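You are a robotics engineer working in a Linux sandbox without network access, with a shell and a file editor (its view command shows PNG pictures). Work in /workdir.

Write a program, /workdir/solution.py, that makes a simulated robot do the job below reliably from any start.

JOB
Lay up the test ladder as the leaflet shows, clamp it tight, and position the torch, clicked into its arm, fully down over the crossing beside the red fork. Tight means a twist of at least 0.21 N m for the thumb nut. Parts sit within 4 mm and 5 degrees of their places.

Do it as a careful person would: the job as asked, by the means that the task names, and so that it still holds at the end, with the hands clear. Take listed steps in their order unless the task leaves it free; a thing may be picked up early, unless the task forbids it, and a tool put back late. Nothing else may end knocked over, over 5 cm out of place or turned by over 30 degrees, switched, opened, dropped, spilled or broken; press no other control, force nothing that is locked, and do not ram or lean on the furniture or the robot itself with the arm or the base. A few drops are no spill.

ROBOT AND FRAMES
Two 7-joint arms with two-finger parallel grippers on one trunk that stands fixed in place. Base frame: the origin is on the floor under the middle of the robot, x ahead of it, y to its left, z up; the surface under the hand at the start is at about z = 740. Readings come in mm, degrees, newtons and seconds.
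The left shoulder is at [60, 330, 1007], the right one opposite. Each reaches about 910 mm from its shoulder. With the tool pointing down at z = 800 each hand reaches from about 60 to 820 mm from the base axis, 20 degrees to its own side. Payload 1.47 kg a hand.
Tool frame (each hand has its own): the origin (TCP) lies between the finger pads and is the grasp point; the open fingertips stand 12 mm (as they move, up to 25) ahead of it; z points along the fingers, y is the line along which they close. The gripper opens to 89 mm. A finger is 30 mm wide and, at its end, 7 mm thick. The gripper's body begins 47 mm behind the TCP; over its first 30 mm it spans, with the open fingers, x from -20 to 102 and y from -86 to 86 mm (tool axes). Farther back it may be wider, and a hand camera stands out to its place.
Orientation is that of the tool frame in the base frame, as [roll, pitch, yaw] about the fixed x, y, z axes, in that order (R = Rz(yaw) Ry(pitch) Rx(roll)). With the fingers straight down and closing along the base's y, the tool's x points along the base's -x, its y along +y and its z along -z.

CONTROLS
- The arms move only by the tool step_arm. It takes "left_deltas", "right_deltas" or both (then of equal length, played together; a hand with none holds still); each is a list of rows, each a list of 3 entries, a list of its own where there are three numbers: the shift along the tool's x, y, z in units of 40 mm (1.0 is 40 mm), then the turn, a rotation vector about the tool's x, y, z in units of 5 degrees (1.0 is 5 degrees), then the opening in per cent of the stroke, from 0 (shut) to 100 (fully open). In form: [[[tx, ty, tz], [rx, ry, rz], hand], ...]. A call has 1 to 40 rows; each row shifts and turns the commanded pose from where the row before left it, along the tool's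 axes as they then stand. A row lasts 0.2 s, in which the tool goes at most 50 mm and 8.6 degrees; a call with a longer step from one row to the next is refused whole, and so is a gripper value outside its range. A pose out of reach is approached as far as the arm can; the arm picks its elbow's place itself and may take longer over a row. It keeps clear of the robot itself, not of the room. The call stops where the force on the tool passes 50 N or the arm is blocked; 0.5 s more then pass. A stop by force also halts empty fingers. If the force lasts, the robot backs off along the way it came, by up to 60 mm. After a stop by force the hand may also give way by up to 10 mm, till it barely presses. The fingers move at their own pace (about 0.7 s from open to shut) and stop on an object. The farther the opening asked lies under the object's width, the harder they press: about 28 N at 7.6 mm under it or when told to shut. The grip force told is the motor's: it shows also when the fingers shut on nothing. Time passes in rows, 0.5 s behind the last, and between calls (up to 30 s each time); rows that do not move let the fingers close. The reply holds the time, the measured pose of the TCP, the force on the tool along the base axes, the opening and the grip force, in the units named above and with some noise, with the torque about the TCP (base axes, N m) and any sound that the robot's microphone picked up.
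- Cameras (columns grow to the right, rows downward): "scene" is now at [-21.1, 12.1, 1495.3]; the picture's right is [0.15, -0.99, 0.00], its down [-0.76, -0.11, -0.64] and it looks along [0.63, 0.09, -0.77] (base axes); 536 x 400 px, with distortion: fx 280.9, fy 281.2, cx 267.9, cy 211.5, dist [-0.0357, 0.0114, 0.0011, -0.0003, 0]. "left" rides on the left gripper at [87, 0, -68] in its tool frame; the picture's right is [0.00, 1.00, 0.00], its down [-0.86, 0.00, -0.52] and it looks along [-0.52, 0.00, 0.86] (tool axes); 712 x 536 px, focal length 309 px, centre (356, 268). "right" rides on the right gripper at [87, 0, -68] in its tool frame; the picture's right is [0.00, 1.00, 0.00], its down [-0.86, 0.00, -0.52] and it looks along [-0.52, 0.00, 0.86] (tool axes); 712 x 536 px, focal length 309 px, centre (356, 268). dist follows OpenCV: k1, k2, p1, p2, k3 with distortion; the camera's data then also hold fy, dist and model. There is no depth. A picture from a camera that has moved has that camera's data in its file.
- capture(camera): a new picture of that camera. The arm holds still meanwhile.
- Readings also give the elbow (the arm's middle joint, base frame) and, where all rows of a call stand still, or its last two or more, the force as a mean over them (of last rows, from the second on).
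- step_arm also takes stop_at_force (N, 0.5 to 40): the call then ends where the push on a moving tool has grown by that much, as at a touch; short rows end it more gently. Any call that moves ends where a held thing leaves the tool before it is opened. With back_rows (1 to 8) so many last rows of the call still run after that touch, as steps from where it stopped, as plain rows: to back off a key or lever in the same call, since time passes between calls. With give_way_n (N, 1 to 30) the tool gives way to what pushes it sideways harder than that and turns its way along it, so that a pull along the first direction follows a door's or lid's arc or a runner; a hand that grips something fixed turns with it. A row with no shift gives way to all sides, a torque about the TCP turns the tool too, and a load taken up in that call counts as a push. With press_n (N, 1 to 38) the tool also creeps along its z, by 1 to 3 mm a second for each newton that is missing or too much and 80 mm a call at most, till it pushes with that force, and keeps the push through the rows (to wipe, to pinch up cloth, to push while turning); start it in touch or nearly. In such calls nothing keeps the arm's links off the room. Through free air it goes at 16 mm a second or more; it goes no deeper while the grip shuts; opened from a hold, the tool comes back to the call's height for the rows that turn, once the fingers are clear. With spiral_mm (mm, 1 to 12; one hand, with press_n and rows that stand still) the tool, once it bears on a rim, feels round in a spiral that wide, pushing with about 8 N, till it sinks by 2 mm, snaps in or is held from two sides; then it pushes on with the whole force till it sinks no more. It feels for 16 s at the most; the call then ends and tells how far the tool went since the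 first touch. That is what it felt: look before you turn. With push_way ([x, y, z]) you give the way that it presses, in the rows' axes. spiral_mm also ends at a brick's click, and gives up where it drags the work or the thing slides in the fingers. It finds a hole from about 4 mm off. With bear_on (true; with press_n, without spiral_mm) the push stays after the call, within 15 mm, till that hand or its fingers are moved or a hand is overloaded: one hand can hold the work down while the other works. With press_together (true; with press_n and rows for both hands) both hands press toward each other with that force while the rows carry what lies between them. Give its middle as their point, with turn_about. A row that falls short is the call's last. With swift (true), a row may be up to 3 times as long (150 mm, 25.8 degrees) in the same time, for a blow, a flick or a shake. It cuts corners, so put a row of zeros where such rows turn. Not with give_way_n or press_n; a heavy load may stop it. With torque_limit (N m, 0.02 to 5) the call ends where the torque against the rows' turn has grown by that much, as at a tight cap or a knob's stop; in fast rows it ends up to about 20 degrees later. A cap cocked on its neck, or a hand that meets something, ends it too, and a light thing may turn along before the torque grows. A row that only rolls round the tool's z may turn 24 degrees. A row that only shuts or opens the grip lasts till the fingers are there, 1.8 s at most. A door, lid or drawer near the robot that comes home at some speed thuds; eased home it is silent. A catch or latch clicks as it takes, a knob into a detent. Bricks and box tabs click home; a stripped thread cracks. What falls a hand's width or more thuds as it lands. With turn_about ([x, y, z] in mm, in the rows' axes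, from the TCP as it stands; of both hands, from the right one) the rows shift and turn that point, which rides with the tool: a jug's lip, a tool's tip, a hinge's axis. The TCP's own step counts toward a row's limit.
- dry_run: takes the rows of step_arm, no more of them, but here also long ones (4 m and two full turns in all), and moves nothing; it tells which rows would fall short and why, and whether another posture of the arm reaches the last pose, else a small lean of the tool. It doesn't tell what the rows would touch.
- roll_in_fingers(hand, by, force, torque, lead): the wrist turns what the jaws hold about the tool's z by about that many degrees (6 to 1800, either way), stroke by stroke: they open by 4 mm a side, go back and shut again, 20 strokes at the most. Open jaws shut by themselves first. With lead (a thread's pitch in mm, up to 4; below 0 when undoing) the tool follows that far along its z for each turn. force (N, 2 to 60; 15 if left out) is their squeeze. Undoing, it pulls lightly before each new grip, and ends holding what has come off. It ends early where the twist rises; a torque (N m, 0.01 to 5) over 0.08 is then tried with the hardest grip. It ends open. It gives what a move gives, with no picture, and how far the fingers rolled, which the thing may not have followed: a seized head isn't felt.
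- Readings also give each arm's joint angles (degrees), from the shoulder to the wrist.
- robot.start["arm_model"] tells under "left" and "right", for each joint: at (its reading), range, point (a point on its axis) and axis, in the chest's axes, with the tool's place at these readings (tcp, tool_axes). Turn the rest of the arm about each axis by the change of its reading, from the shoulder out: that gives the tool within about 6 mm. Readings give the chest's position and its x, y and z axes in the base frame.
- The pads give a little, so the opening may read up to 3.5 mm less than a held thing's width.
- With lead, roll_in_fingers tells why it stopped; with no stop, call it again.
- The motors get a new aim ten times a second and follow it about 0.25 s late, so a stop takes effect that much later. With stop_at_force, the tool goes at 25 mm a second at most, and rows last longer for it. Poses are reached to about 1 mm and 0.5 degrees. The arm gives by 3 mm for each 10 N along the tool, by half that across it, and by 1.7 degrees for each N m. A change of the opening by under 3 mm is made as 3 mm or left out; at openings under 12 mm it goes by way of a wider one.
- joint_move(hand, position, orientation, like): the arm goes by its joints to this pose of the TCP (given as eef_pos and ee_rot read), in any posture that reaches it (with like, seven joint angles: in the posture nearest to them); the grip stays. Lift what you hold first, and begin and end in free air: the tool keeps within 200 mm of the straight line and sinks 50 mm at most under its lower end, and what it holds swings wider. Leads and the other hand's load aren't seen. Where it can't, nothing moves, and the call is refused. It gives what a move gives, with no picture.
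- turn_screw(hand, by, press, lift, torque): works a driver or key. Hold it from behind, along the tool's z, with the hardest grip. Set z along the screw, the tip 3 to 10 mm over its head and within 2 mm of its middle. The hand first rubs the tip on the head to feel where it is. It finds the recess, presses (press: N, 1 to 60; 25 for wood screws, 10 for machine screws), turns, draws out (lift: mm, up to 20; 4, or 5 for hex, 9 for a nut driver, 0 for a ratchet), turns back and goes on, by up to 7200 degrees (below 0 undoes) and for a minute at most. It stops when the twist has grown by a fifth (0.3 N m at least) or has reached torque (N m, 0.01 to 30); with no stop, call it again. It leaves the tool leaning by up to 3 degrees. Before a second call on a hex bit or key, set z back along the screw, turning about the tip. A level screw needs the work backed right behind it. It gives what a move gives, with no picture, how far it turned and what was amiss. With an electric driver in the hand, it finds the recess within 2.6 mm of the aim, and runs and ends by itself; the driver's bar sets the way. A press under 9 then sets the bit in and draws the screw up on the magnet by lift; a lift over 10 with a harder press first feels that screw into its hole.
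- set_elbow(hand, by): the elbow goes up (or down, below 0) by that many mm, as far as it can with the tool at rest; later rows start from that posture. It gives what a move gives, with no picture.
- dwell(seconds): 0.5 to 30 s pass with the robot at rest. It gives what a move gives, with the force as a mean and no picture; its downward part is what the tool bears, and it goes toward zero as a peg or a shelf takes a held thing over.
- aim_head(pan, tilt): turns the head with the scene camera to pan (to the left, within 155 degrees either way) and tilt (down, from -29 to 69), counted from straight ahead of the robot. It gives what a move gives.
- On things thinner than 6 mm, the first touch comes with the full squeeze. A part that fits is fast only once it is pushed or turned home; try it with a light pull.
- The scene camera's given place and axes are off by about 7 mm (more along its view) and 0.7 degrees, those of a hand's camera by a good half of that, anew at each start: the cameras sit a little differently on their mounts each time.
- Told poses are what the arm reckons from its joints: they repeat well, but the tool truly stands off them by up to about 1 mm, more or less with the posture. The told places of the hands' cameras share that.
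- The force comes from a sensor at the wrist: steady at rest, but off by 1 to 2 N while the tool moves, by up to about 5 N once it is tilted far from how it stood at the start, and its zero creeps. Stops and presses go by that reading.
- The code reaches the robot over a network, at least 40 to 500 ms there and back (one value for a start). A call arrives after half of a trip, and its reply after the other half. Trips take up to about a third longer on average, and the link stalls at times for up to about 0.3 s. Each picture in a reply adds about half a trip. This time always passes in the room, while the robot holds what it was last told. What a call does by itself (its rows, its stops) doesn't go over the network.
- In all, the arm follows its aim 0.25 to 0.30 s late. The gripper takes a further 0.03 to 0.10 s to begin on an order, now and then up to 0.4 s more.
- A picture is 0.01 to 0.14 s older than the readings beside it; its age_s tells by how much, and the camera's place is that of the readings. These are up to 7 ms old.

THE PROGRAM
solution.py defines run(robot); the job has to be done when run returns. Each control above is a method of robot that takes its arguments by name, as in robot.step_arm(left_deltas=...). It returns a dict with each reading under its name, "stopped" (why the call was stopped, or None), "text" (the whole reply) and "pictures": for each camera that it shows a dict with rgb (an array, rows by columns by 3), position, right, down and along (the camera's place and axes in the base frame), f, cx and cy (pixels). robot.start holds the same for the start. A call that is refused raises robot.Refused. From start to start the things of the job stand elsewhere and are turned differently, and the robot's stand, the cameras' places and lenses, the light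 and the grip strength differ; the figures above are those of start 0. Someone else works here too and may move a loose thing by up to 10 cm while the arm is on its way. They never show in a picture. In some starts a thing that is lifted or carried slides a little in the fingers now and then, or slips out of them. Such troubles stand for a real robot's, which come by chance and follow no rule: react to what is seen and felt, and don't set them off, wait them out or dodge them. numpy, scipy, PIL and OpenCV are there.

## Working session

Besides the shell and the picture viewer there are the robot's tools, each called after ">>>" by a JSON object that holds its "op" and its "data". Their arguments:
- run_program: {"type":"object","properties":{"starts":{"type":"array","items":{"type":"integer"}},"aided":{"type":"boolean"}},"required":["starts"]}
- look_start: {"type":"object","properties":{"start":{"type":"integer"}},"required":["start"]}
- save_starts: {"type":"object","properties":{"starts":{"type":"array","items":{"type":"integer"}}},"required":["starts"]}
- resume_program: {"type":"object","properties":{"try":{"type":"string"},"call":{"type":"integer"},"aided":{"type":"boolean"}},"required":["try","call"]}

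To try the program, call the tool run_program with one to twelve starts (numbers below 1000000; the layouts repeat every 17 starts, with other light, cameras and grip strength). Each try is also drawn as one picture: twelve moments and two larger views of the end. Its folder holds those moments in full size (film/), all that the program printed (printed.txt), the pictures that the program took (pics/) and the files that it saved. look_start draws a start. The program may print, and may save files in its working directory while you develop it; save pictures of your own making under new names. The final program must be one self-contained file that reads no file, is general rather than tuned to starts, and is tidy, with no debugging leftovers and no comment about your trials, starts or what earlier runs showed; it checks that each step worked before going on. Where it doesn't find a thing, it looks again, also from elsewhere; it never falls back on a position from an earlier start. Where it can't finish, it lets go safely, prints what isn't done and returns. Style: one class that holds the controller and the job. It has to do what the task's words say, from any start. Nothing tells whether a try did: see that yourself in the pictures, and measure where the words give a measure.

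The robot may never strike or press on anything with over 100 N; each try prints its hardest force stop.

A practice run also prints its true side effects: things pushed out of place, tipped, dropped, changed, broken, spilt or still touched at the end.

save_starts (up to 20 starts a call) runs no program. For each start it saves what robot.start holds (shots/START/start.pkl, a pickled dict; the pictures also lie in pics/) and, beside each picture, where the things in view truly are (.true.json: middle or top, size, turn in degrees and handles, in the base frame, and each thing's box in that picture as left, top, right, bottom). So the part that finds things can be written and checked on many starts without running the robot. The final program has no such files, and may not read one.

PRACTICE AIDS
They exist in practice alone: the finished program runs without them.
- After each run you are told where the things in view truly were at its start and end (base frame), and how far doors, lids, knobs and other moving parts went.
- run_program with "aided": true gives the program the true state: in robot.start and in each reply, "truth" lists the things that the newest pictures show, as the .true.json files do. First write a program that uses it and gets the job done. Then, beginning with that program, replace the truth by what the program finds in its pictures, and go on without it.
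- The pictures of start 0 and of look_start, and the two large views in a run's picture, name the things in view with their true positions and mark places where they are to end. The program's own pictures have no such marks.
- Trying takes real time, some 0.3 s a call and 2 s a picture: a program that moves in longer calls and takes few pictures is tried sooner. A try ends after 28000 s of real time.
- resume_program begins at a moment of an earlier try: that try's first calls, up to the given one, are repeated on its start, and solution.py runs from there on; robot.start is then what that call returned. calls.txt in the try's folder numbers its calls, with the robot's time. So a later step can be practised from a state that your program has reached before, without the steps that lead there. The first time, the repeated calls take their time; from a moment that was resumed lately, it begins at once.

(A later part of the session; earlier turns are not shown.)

```bash
cd /workdir && cat build.sh && wc -l src/*.py && cat src/a1_head.py src/a2_kinds.py src/a3_grips.py
```

```text
cd /workdir; cat $(ls src/*.py | LC_ALL=C sort -V -t_ -k1,1) > job.py
   289 src/a1_head.py
    57 src/a2_kinds.py
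   139 src/a3_grips.py
   147 src/b1_view.py
   185 src/b2_colour.py
   304 src/c_move.py
   144 src/d_look.py
    20 src/e_survey.py
   108 src/f_find.py
    58 src/f_track.py
   247 src/g_plan.py
   298 src/h_handle.py
    99 src/i_job.py
  2095 total
"""Lay up the test ladder in its jig, clamp it, and set the torch over the marked crossing.

Lengths are in mm, angles in degrees, poses are 4x4 matrices. Unless a name says otherwise they
are in the jig frame: its origin lies under the middle of the two outer pin holes, x points from
the inner forks to the outer ones, and z is the height over the floor.

The hand cameras are first calibrated on the jig. Parts are found by colour and measured by fitting
their outlines to several pictures; grasps and paths are chosen against a solid model of the bench.
"""
from itertools import chain, islice, product, zip_longest
from types import SimpleNamespace as Record

import cv2
import numpy as np
from scipy.optimize import differential_evolution, least_squares
from scipy.spatial import cKDTree
from scipy.spatial.transform import Rotation

X, Y, Z = np.eye(3)
HANDS = ("left", "right")
STROKE = 88.9
CAMERA, CAMERA_AXES = np.array([87.0, 0.0, -68.0]), np.array([[0, 1, 0], [-0.86, 0, -0.52], [-0.52, 0, 0.86]])
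BENCH, SLATS, PLATE = 740.0, 752.0, 760.0
BENCH_X, BENCH_Y = (-209.0, 430.0), (-700.0, 690.0)
FENCE = 800.0
ARC_CENTRE = -471.2
FORK_ANGLES = (16.5, 11.0, 5.5, 0.0, -5.5, -11.0, -16.5)
RED_FORK = -11.0
MAST = np.array([60.0, -260.0])
HOLDER = np.array([140.5, -149.5])
RING_WIDTH, RING_UP, TORCH_UP, CARRIAGE_TRAVEL = 38.0, 903.0, 901.0, 40.0
THREAD_PITCH, THREAD_LENGTH, NUT_TORQUE = 1.25, 7.5, 0.3
TOLERANCE = 4.0
MOST_STEPS, MOST_SETBACKS = 150, 25
GREEN, GREY, BLUE, RED, DARK, STEEL, OTHER = range(7)
USUAL_SHADES = {GREEN: (4.8, -0.28, -0.2), GREY: (5.13, -0.13, -0.11)}
CELL, HOVER, SOUND = 4.0, 45.0, 20.0
LENGTHWISE = (0.1, 0.1, 30, 0.1, 30, 0.1)
NEIGHBOURS = np.array([[(0, 0), (6, 0), (-6, 0), (0, 6), (0, -6)]])


# ---------------------------------------------------------------- poses and solids

def unit(vectors):
    return vectors / np.maximum(np.linalg.norm(vectors, axis=-1, keepdims=True), 1e-9)


def dot(first, second):
    return np.sum(first * second, axis=-1)


def ramp(values, zero, one):
    return np.clip((values - zero) / (one - zero), 0, 1)


def angle_between(first, second):
    return np.degrees(np.arccos(np.clip(dot(unit(first), unit(second)), -1, 1)))


def shift(x, y, z):
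    pose = np.eye(4)
    pose[:3, 3] = x, y, z
    return pose


def turn(axis, angle=1.0):
    pose = np.eye(4)
    pose[:3, :3] = Rotation.from_rotvec(np.asarray(axis, float) * angle, degrees=True).as_matrix()
    return pose


def swing(first, second):
    """The smallest turn that takes one direction to another."""
    across = np.cross(first, second)
    if np.linalg.norm(across) < 1e-6:
        across = np.cross(first, [0.6, 0.64, 0.48])
    return turn(unit(across), angle_between(first, second))


def turn_vector(pose):
    return Rotation.from_matrix(pose[..., :3, :3]).as_rotvec(degrees=True)


def apply(pose, points):
    return points @ pose[:3, :3].T + pose[:3, 3]


def on_arc(angle, radius, height):
    """The frame at this place on the jig's arcs, with x pointing outward."""
    return shift(ARC_CENTRE, 0, height) @ turn(Z, angle) @ shift(radius, 0, 0)


def taper(first, second, tint=OTHER):
    """The solid between two level rectangles, each given as (xs, ys, z)."""
    corners = [(x, y, z) for xs, ys, z in (first, second) for x in xs for y in ys]
    normals = unit(np.array([X, Y, Z, Y + Z, Y - Z]))
    return Record(corners=np.array(corners, float), normals=normals, tint=tint)


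def block(xs, ys, zs, tint=OTHER):
    return taper((xs, ys, zs[0]), (xs, ys, zs[1]), tint)


def rod(radius, zs, tint=OTHER):
    """A cylinder about the z axis, or a cone if two radii are given."""
    angles = np.linspace(0, 2 * np.pi, 24, endpoint=False)
    corners = [(r * np.cos(a), r * np.sin(a), z) for r, z in zip(np.broadcast_to(radius, 2), zs) for a in angles]
    return Record(corners=np.array(corners), normals=unit(np.array([X, Y, Z, X + Y, X - Y])), tint=tint)


def placed(pose, solids):
    return [Record(corners=apply(pose, s.corners), normals=s.normals @ pose[:3, :3].T, tint=s.tint) for s in solids]


def bent(radius, half_angle, count, make):
    """Solids along an arc that passes the origin along z and bulges toward x."""
    step = 2 * half_angle / count
    half = radius * np.tan(np.radians(step / 2))
    return [solid for k in range(count) for solid in
            placed(along_arc(radius, step * (k + 0.5) - half_angle), [make((-half, half))])]


def along_arc(radius, angle):
    return shift(-radius, 0, 0) @ turn(Y, -angle) @ shift(radius, 0, 0)


def skin(solids, spacing):
    """Points all over these solids."""
    points = []
    for solid in solids:
        if len(solid.corners) == 8:
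            grid = solid.corners.reshape(2, 2, 2, 3)
        else:
            grid = solid.corners.reshape(2, -1, 3)[:, ::3]
        for axis in range(3 if grid.ndim == 4 else 1):
            first, last = np.take(grid, 0, axis), np.take(grid, 1, axis)
            count = int(np.ceil(np.linalg.norm(last - first, axis=-1).max() / spacing)) + 1
            grid = np.linspace(first, last, count, axis=axis)
        outer = np.ones(grid.shape[:-1], bool)
        if grid.ndim == 4:
            outer[1:-1, 1:-1, 1:-1] = False
        points.append(grid[outer])
    return np.concatenate(points)


def bundle(solids):
    """Solids as arrays: each is the space between five pairs of planes."""
    spans = [solid.corners @ solid.normals.T for solid in solids]
    return Record(normals=np.array([solid.normals for solid in solids]),
                  near=np.array([span.min(0) for span in spans]), far=np.array([span.max(0) for span in spans]),
                  low=np.array([solid.corners.min(0) for solid in solids]),
                  high=np.array([solid.corners.max(0) for solid in solids]))


def clearance(points, world, enough=15.0):
    """The least distance from these points to the bundled solids, as far as it is under `enough`."""
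    close = np.flatnonzero(np.all((world.low < points.max(0) + enough) & (world.high > points.min(0) - enough), 1))
    if not len(close):
        return enough
    points = points[points[:, 2] < world.high[close, 2].max() + enough]
    pairs = np.ones((len(points), len(close)), bool)
    for axis in range(3):
        pairs &= points[:, axis, None] > world.low[close, axis] - enough
        pairs &= points[:, axis, None] < world.high[close, axis] + enough
    point, solid = np.nonzero(pairs)
    solid = close[solid]
    along = np.einsum("ij,ikj->ik", points[point], world.normals[solid])
    return np.maximum(along - world.far[solid], world.near[solid] - along).max(1).min(initial=enough)


def hit_depths(origin, rays, solid):
    """How far along each ray the solid begins; infinite for a miss."""
    spans, rates = solid.normals @ (solid.corners - origin).T, solid.normals @ rays.T
    rates[np.abs(rates) < 1e-9] = 1e-9
    first, second = spans.min(1, keepdims=True) / rates, spans.max(1, keepdims=True) / rates
    enter, leave = np.minimum(first, second).max(0), np.maximum(first, second).min(0)
    return np.where((enter < leave) & (enter > 0), enter, np.inf)


# ---------------------------------------------------------------- what things look like

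def fingertip(gap):
    """How far the fingertips stand ahead of the TCP."""
    return np.sqrt(55.0 ** 2 - (gap / 2 - 9) ** 2) - 29.6


def finger_solids(gap):
    tip, inner = fingertip(gap), gap / 2
    return [solid for side in (0, 180) for solid in placed(turn(Z, side), [
        block((-15, 15), (inner, inner + 7), (tip - 7.5, tip)),
        block((-15, 15), (inner, inner + 13.7), (tip - 41, tip - 7.5))])]


def linkage_solids(gap):
    tip, inner = fingertip(gap), gap / 2
    knee_y, knee_z = 56 + 0.39 * gap, tip - 61 - 0.25 * gap
    return [solid for side in (0, 180) for solid in placed(turn(Z, side), [
        taper(((-15, 15), (inner + 2, inner + 17), tip - 40), ((-15, 15), (inner + 2, knee_y), knee_z)),
        taper(((-10, 10), (40, knee_y), knee_z), ((-10, 10), (40, 58), -92))])]


HAND_BODY = [taper(((-25, 25), (-58, 58), -44), ((-42, 42), (-54, 54), -150)),
             block((-43, 43), (-58, 58), (-190, -150)), block((-60, -30), (-22, 22), (-122, -78)),
             block((72, 118), (-21, 21), (-103, -58)), block((35, 80), (-9, 9), (-132, -82))]
PLATE_SOLID = block((-139.3, 91), (-210, 210), (BENCH, PLATE), GREY)
RAIL_SOLID = block((120.5, 161), (-179.5, 205.3), (BENCH, 757.7), BLUE)
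HOLES = [on_arc(angle, radius, PLATE) for angle in (13.75, -13.75) for radius in (485, 425)]
STUDS = [on_arc(angle, 455, 0) for angle in (21, -21)]


def ground_height(xs, ys):
    heights = np.full(np.shape(xs), BENCH)
    for solid in (PLATE_SOLID, RAIL_SOLID):
        low, high = solid.corners.min(0), solid.corners.max(0)
        heights = np.where((xs > low[0]) & (xs < high[0]) & (ys > low[1]) & (ys < high[1]), high[2], heights)
    return heights


def fixture_solids():
    """Everything on the bench that stays where it is."""
    solids = [block(BENCH_X, BENCH_Y, (BENCH - 40, BENCH), GREEN), PLATE_SOLID, RAIL_SOLID,
              block((15, 105), (-310, -210), (BENCH, PLATE), GREY),
              block((-139, -119), (-94, 96), (BENCH, PLATE + 0.1), DARK)]
    for angle, (radius, flip) in product(FORK_ANGLES, ((522, 0), (388, 180))):
        tint = RED if (angle, radius) == (RED_FORK, 522) else DARK
        solids += placed(on_arc(angle, radius, PLATE) @ turn(Z, flip), [
            block((0, 12), (5, 10.5), (0, 26), tint), block((0, 12), (-10.5, -5), (0, 26), tint),
            block((12, 17.5), (-10.5, 10.5), (0, 26), tint)])
    for side in (1, -1):
        for radius in (513.2, 396.8):
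            solids += placed(on_arc(13.75 * side, radius, PLATE), [block((-5.2, 5.2), (-7, 7), (0, 14), DARK)])
        for radius in (500, 410):
            solids += placed(on_arc(20.2 * side, radius, PLATE), [block((-8, 8), (0, 10 * side), (0, 14), DARK)])
        for x in (77, -125):
            solids += placed(shift(x, 196 * side, PLATE), [rod(9, (0, 7), STEEL)])
    for stud in STUDS:
        solids += placed(stud, [rod(10, (PLATE, 782), DARK), rod(4, (782, 805), STEEL)])
    for y in (-15, -71):
        solids += placed(shift(140, y, 0), [rod(3, (758, 768), STEEL)])
    solids += placed(shift(*HOLDER, 0), [rod(17, (756, 840), DARK)])
    solids += [block((x - 8, x + 8), (224, 425), (BENCH, SLATS), DARK) for x in (-132.5, -2.5, 127.5)]
    solids += [block((-184, 86), (y - 8, y + 8), (BENCH, SLATS), DARK) for y in (-367.5, -447.5)]
    return solids + placed(shift(*MAST, 0), [rod(35, (PLATE, 766), DARK), rod(26, (766, 787), RED)])


def ring_pose(angle, slide, sunk=0.0):
    """The top of the torch ring: the mast is swung clockwise, the boom drawn out and the carriage lowered by this much."""
    return shift(*MAST, 0) @ turn(Z, -angle) @ shift(-103 - slide, -38, RING_UP - sunk)


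def stand_setting(point):
    """The angle and slide that bring the ring over a point."""
    x, y = point[:2] - MAST
    reach = np.sqrt(x * x + y * y - 38 ** 2)
    return np.array([np.degrees(np.arctan2(y, -x) + np.arctan2(38, reach)), reach - 103])


def stand_solids(angle, slide, sunk=0.0):
    """The mast with its carriage, boom and ring."""
    solids = [block((-14, 14), (-14, 14), (787, 946), STEEL), block((-18, 18), (-18, 18), (820, 828), DARK),
              block((-17, 17), (-17, 17), (946, 951), DARK)]
    solids += placed(shift(0, -38, -sunk), [block((-20, 20), (-15, 57), (868, 914), RED), rod(11, (914, 950), DARK)])
    solids += placed(shift(-slide, -38, -sunk), [block((-86, 126), (-10, 10), (881, 901), STEEL),
                                                 block((126, 132), (-13, 13), (878, 904), DARK)])
    solids += placed(shift(-103 - slide, -38, -sunk), [rod(RING_WIDTH / 2, (879, 903), DARK)])
    return placed(shift(*MAST, 0) @ turn(Z, -angle), solids)


def leaflet_solids(pose, half_width):
    """The leaflet on its stand, from the middle of its lower edge."""
    return placed(pose @ turn(Y, 30), [block((-4, 60), (-half_width, half_width), (-2, 305))])


def first_of(findings):
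    return next(filter(None, findings), None)


def other_hand(hand):
    return HANDS[hand == "left"]


LOOKING_TURNS = [(turn(Z, toward) @ turn(Y, lean) @ turn(Z, yaw - toward) @ turn(Y, 180))[:3, :3]
                 for lean, toward in [(0, 0), *product((18, 36), range(0, 360, 45))] for yaw in range(0, 360, 20)]
SEARCH_PLACES = ((330, -330, 0), (560, -100, 35), (100, -560, -35))
SURVEY_PLACES = ((-150, 0, 750), (-30, 400, 750), (170, 330, 750), (170, 80, 750), (170, -170, 750), (160, -370, 750),
                 (-90, -380, 750), (*HOLDER, 905))
HOME_SETTING, SPARE_SETTINGS = np.array([1.0, 4.0]), np.array([(2.0, 90.0), (45.0, 50.0), (85.0, 50.0)])
LADDER_PLACES = ((-35, 95, 775), (-35, -95, 775))
FURTHER_PLACES = [(x, y, 750) for y in (90, -70, 250, -240, 410, -400, 570, -560) for x in (-120, 30, 200)]


# ---------------------------------------------------------------- the loose parts

LYING = turn(X, 90)
ON_BACK = shift(-9, 0, 0) @ LYING @ turn(Z, -90)


def make_kind(name, colour, solids, half, shown=None, bend=1e5, sunk=-np.inf, grain=2.5, **traits):
    """A kind of part. Its z axis runs along it, `half` each way, and `shown` are the solids that have its colour.

    What is below `sunk` may stand in a hole.
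    """
    points, tint = skin(solids, 4), {"silver": STEEL, "dark": DARK, "blue": BLUE}.get(colour, OTHER)
    for solid in solids:
        solid.tint = tint
    return Record(name=name, colour=colour, solids=solids, half=half, shown=shown or solids, bend=bend, grain=grain,
                  points=points, body=points[points[:, 2] > sunk], **traits)


def along(kind, distance):
    return along_arc(kind.bend, np.degrees(distance / kind.bend))


def spine(kind, distances):
    angles = np.asarray(distances) / kind.bend
    return kind.bend * np.column_stack([np.cos(angles) - 1, 0 * angles, np.sin(angles)])


def make_bar(name, colour, radius):
    return make_kind(name, colour, bent(radius, 20, 10, lambda zs: rod(7, zs)), radius * np.radians(20), bend=radius,
                     grain=5, headings=range(0, 360, 3), likely=[LYING, ON_BACK])


def tipped(angle, height, count):
    """Poses over the origin, with the axis this far from upright toward all sides."""
    return [shift(0, 0, height) @ turn(Z, 360 * k / count) @ turn(Y, angle) for k in range(count)]


PIN = make_kind("pin", "brass", [rod((4, 5), (-23, -20)), rod(5, (-20, -7)), rod(7, (-7, 15)), rod((7, 4), (15, 23))], 23,
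                sunk=-6, grain=2,
                likely=tipped(0, 23, 1) + tipped(0, 7, 1) + tipped(90, 7, 8) + tipped(49, 18, 6) + tipped(180, 23, 1))
NUT = make_kind("nut", "brass", [rod(8.5, (-8.5, -3.5)), rod(14.5, (-3.5, 8.5))], 8.5,
                likely=tipped(0, 8.5, 1) + tipped(180, 8.5, 1) + tipped(50, 13, 5) + tipped(90, 14, 6) + tipped(130, 13, 5))
RUNG = make_kind("rung", "silver", [rod(4, (-77.5, 77.5))], 77.5, grain=2, headings=range(0, 180, 3), likely=[LYING])
LONG_BAR, SHORT_BAR = make_bar("long bar", "rust", 500), make_bar("short bar", "dark", 410)
STRAP = make_kind("strap", "blue", bent(455, 21, 10, lambda zs: block((-11.5, 11.5), (-5, 5), zs)) + [
    solid for angle in (21, -21) for solid in placed(along_arc(455, angle) @ turn(X, 90), [rod(11.5, (-5, 5))])],
    178, bend=455, grain=4, headings=range(0, 360, 3), likely=[LYING, ON_BACK])
TORCH_GRIP = [rod(14.5, (6, 63)), rod((14.5, 11), (63, 68)), rod(7, (68, 75.5))]
TORCH = make_kind("torch", "red", [rod(1, (-75.5, -65)), rod((8.5, 10), (-65, -58)), rod(10, (-58, 2)), rod(16.5, (2, 6)),
                                   *TORCH_GRIP], 75.5, TORCH_GRIP, sunk=5, headings=range(0, 360, 10),
                  likely=[LYING, turn(Z, 180) @ LYING])
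RING = make_kind("ring", "black", [rod(RING_WIDTH / 2, (-24, 0))], 12)
STOCK = ((TORCH, 1), (STRAP, 1), (LONG_BAR, 1), (SHORT_BAR, 1), (RUNG, 7), (NUT, 2), (PIN, 4))
BENT = (LONG_BAR, SHORT_BAR, STRAP)
IN_HOLDER = shift(*HOLDER, 836.5)


def style(side, leans, depths, places, rolls=(0,), edges=(0,), cost=0.0):
    """Grips that come from one side of a part: 0 is its top end, 90 across it. The first value in each list is the best.

    They lean away from that side, overreach the point held by a depth, hold that point at a place along the part,
    are rolled about the part, and have it toward an edge of the fingers.
    """
    for lean, depth, place, roll, edge, flip in product(leans, depths, places, rolls, edges, (0, 180)):
        sine, cosine = abs(np.sin(np.radians(lean))), np.cos(np.radians(lean))
        inset = min(15.0, depth / (2 * sine + 1e-6)) + edge
        behind = (depth - inset * sine) / cosine
        if abs(15 - inset) < 13.4 and behind > 1.2:
            yield Record(turn=turn(Z, roll) @ turn(Y, 180 + side + lean), flip=turn(Z, flip), place=place,
                         across=np.copysign(1, lean) * (15 - inset), behind=behind,
                         cost=cost + 0.15 * abs(lean) + 2 * max(0, depths[0] - depth) + 0.2 * abs(place - places[0])
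                         + 0.8 * abs((roll + 45) % 90 - 45) + 0.8 * abs(edge))


def equip(kind, width, gaps, lift, drops, leeway, symmetries, rests, *styles):
    """Give a kind of part what is needed to handle it.

    It is `width` wide between the fingers, which come at it open by one of `gaps`. It is free of any seat after
    a rise of `lift`, and may be let go one of `drops` over its own. It has entered that if it bears within
    `leeway` over it, for it may have slid in the fingers. `rests` are the ways it can be set down.
    """
    grips, body = list(chain(*styles)), bundle(HAND_BODY)
    tools = np.array([along(kind, grip.place) @ grip.turn @ shift(grip.across, 0, grip.behind - fingertip(width)) @ grip.flip
                      for grip in grips])
    fitting = [clearance(apply(np.linalg.inv(tool), kind.points), body) > 5 for tool in tools]
    vars(kind).update(width=width, gaps=gaps, lift=lift, drops=drops, symmetries=np.array(symmetries), rests=rests, leeway=leeway,
                      grips=tools[fitting], grip_costs=np.array([grip.cost for grip in grips])[fitting])


def both_ways(*values):
    return [0, *values, *(-value for value in values)]


def flat_rests(height, count):
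    return [shift(0, 0, height) @ turn(Z, 30 * k) @ LYING for k in range(count)]


SPINS = [turn(Z, angle) for angle in (*range(0, 360, 15), 5, -5, 10, -10)]
FLIPS = [np.eye(4), turn(X, 180)]
equip(PIN, 14, (26, 20), 20, (0, 4, 7), 7, SPINS, tipped(0, 23, 1) + tipped(90, 7, 8),
      style(0, (0, 12, 24, 36, 48), (10, 5.5), (7,), edges=both_ways(8)),
      style(90, (0, -14, -28, -36, -45, -54, -62, 20, 36, 54), (6.8, 4.5), (5, 9, 1)))
equip(NUT, 28.8, (42, 35), 16, (0,), 2.5, SPINS, tipped(0, 8.5, 1) + tipped(90, 15.5, 8) + tipped(180, 8.5, 1),
      style(0, (0, 8, 16, 26), (6, 3.5), (2.5,), edges=both_ways(9)), style(0, (36, 45, 54, 62), (10.5, 6), (2.5,), edges=both_ways(3.5)),
      style(180, (0, 20, 36, 48, 56, 62), (8,), (0,), edges=(0, 2, 3.5)), style(90, both_ways(12, 25), (8, 4), (2.5,), edges=both_ways(9)))
equip(RUNG, 8, (22, 15), 16, (0, 3, 6), 6, [flip @ spin for flip in FLIPS for spin in SPINS], flat_rests(4, 6),
      style(90, (0, 15, 28, 40), (7, 3.8, 2.3), both_ways(20, 40, 58)))
BAR_ROLLS = [90 + roll for roll in both_ways(8, 13, 20, 28)]
for bar in (LONG_BAR, SHORT_BAR):
    equip(bar, 14.5, (28, 20), 34, (0, 3, 6), 8, FLIPS, flat_rests(7, 12), style(90, (0,), (6, 9, 4.5, 3.5), (0,), BAR_ROLLS),
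          style(90, (12, -12), (6, 9), (0,), BAR_ROLLS, cost=8), style(90, (24, -24), (9,), (0,), BAR_ROLLS, cost=15),
          style(90, (0,), (6, 9), (12, -12), BAR_ROLLS, cost=25))
equip(STRAP, 23, (36, 30), 27, (0, 3, 6), 10, FLIPS, flat_rests(5, 12),
      style(90, both_ways(12, 24), (4.5, 2.5), (0,), (90,)), style(90, both_ways(12), (4.5,), (24, -24), (90,), cost=15))
equip(TORCH, 28.5, (44, 37), 86, (0,), 35, SPINS, tipped(92, 14.5, 12),
      style(0, (0, 10, 20, 30), (16,), (46,)), style(90, (0, -20, -36, -45, -54, 20), (12,), (28, 42)))

CROSSING = on_arc(RED_FORK, 500, 0)[:3, 3]
LAYERS = ((PIN, [hole @ shift(0, 0, 7) for hole in HOLES]),
          (LONG_BAR, [on_arc(0, 500, 767) @ LYING]), (SHORT_BAR, [on_arc(0, 410, 767) @ LYING]),
          (RUNG, [on_arc(angle, 455, 778) @ turn(Z, 90) @ LYING for angle in FORK_ANGLES]),
          (STRAP, [on_arc(0, 455, 787) @ LYING]), (NUT, [stud @ shift(0, 0, 800.5) for stud in STUDS]))


def raised(height, pose):
    return shift(0, 0, height) @ pose


def squared(kind, pose):
    """The same place of a round part, spun so that its x axis is as upright as it can be."""
    if kind.bend < 1e5:
        return pose
    return pose @ turn(Z, np.degrees(np.arctan2(pose[2, 1], pose[2, 0])))


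def misplacement(kind, pose, goal):
    """How far the ends and the middle of a part lie from where they would be at the goal."""
    points = spine(kind, np.array([-1, 0, 1]) * max(kind.half, 23))
    return min(np.linalg.norm(apply(pose, points) - apply(goal @ flip, points), axis=1).max()
               for flip in FLIPS[:1 if kind.colour in ("brass", "red") else 2])


def seat_near(kind, pose, within):
    """The seat in which a part at this pose lies, and its exact place there: a nut may be higher up on its stud."""
    for other, seats in LAYERS:
        for seat in seats if other is kind else ():
            place = raised(np.clip(pose[2, 3] - seat[2, 3], 0, THREAD_LENGTH * (kind is NUT)), seat)
            if misplacement(kind, pose, place) < within:
                return seat, place
    return None, None


def tidy_poses(kind, pose):
    """Poses near this one in which such a part rests squarely, each with the ways in which it may still be adjusted."""
    x, y = pose[:2, 3]
    place = seat_near(kind, pose, 7)[1]
    if place is not None:
        return [(place, (1.5, 1.5, 1.5, 0.1, 0.1, 0.1))]
    sideways, level = (9, 9, 0.1, 0.1, 0.1, 0.1), (9, 0.1, 9, 0.1, 9, 0.1)
    if kind.colour == "brass":
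        return [(shift(x, y, ground_height(x, y)) @ rest, sideways) for rest in kind.likely[:2]]
    if kind is TORCH:
        upright = IN_HOLDER if pose[2, 3] < 850 else shift(*pose[:3, 3])
        return [(upright, (3, 3, 3, 0.1, 0.1, 0.1))] if misplacement(kind, pose, upright) < 20 else []
    flat = turn(Z, np.degrees(np.arctan2(pose[0, 2], -pose[1, 2]))) @ LYING
    poses = [shift(x, y, height + kind.rests[0][2, 3]) @ flat @ roll for height in (BENCH, SLATS) for roll in (np.eye(4), turn(Z, 180))]
    return [(tidy, level) for tidy in poses[::2 if kind is RUNG else 1] if misplacement(kind, pose, tidy) < 5]


def towing_poses(part):
    """Tool poses that hold a bent part anywhere along it."""
    kind = part.kind
    square = kind.grips[(kind.grip_costs < SOUND) & (abs(kind.grips[:, 2, 0]) > 0.999)]
    return np.concatenate([part.pose @ flip @ along(kind, place) @ square
                           for flip, place in product(FLIPS, np.linspace(18 - kind.half, kind.half - 18, 13))])


def pressing_poses(part):
    """Tool poses that put the tip of the shut fingers on top of a part."""
    points, top = apply(part.pose, part.kind.points), part.pose[:3, 3].copy()
    top[2] = points[np.linalg.norm((points - top)[:, :2], axis=1) < 10, 2].max()
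    return np.array([shift(*top) @ turn(Z, yaw) @ turn(Y, 180 + lean) @ shift(edge, 0, -fingertip(0))
                     for yaw in range(0, 360, 15)
                     for lean, edge in ((0, 0), (0, 11), (0, -11), (20, 15), (-20, -15), (40, 15), (-40, -15))])


def in_ring(torch):
    return torch.pose[2, 2] > 0.98 and torch.pose[2, 3] > TORCH_UP - CARRIAGE_TRAVEL - 8


def over_ladder(points):
    """Whether any of these points lies where the ladder is built."""
    radii, angles = np.hypot(points[:, 0] - ARC_CENTRE, points[:, 1]), np.arctan2(points[:, 1], points[:, 0] - ARC_CENTRE)
    return bool(np.any((radii > 374) & (radii < 536) & (np.abs(angles) < np.radians(24.5))))
```

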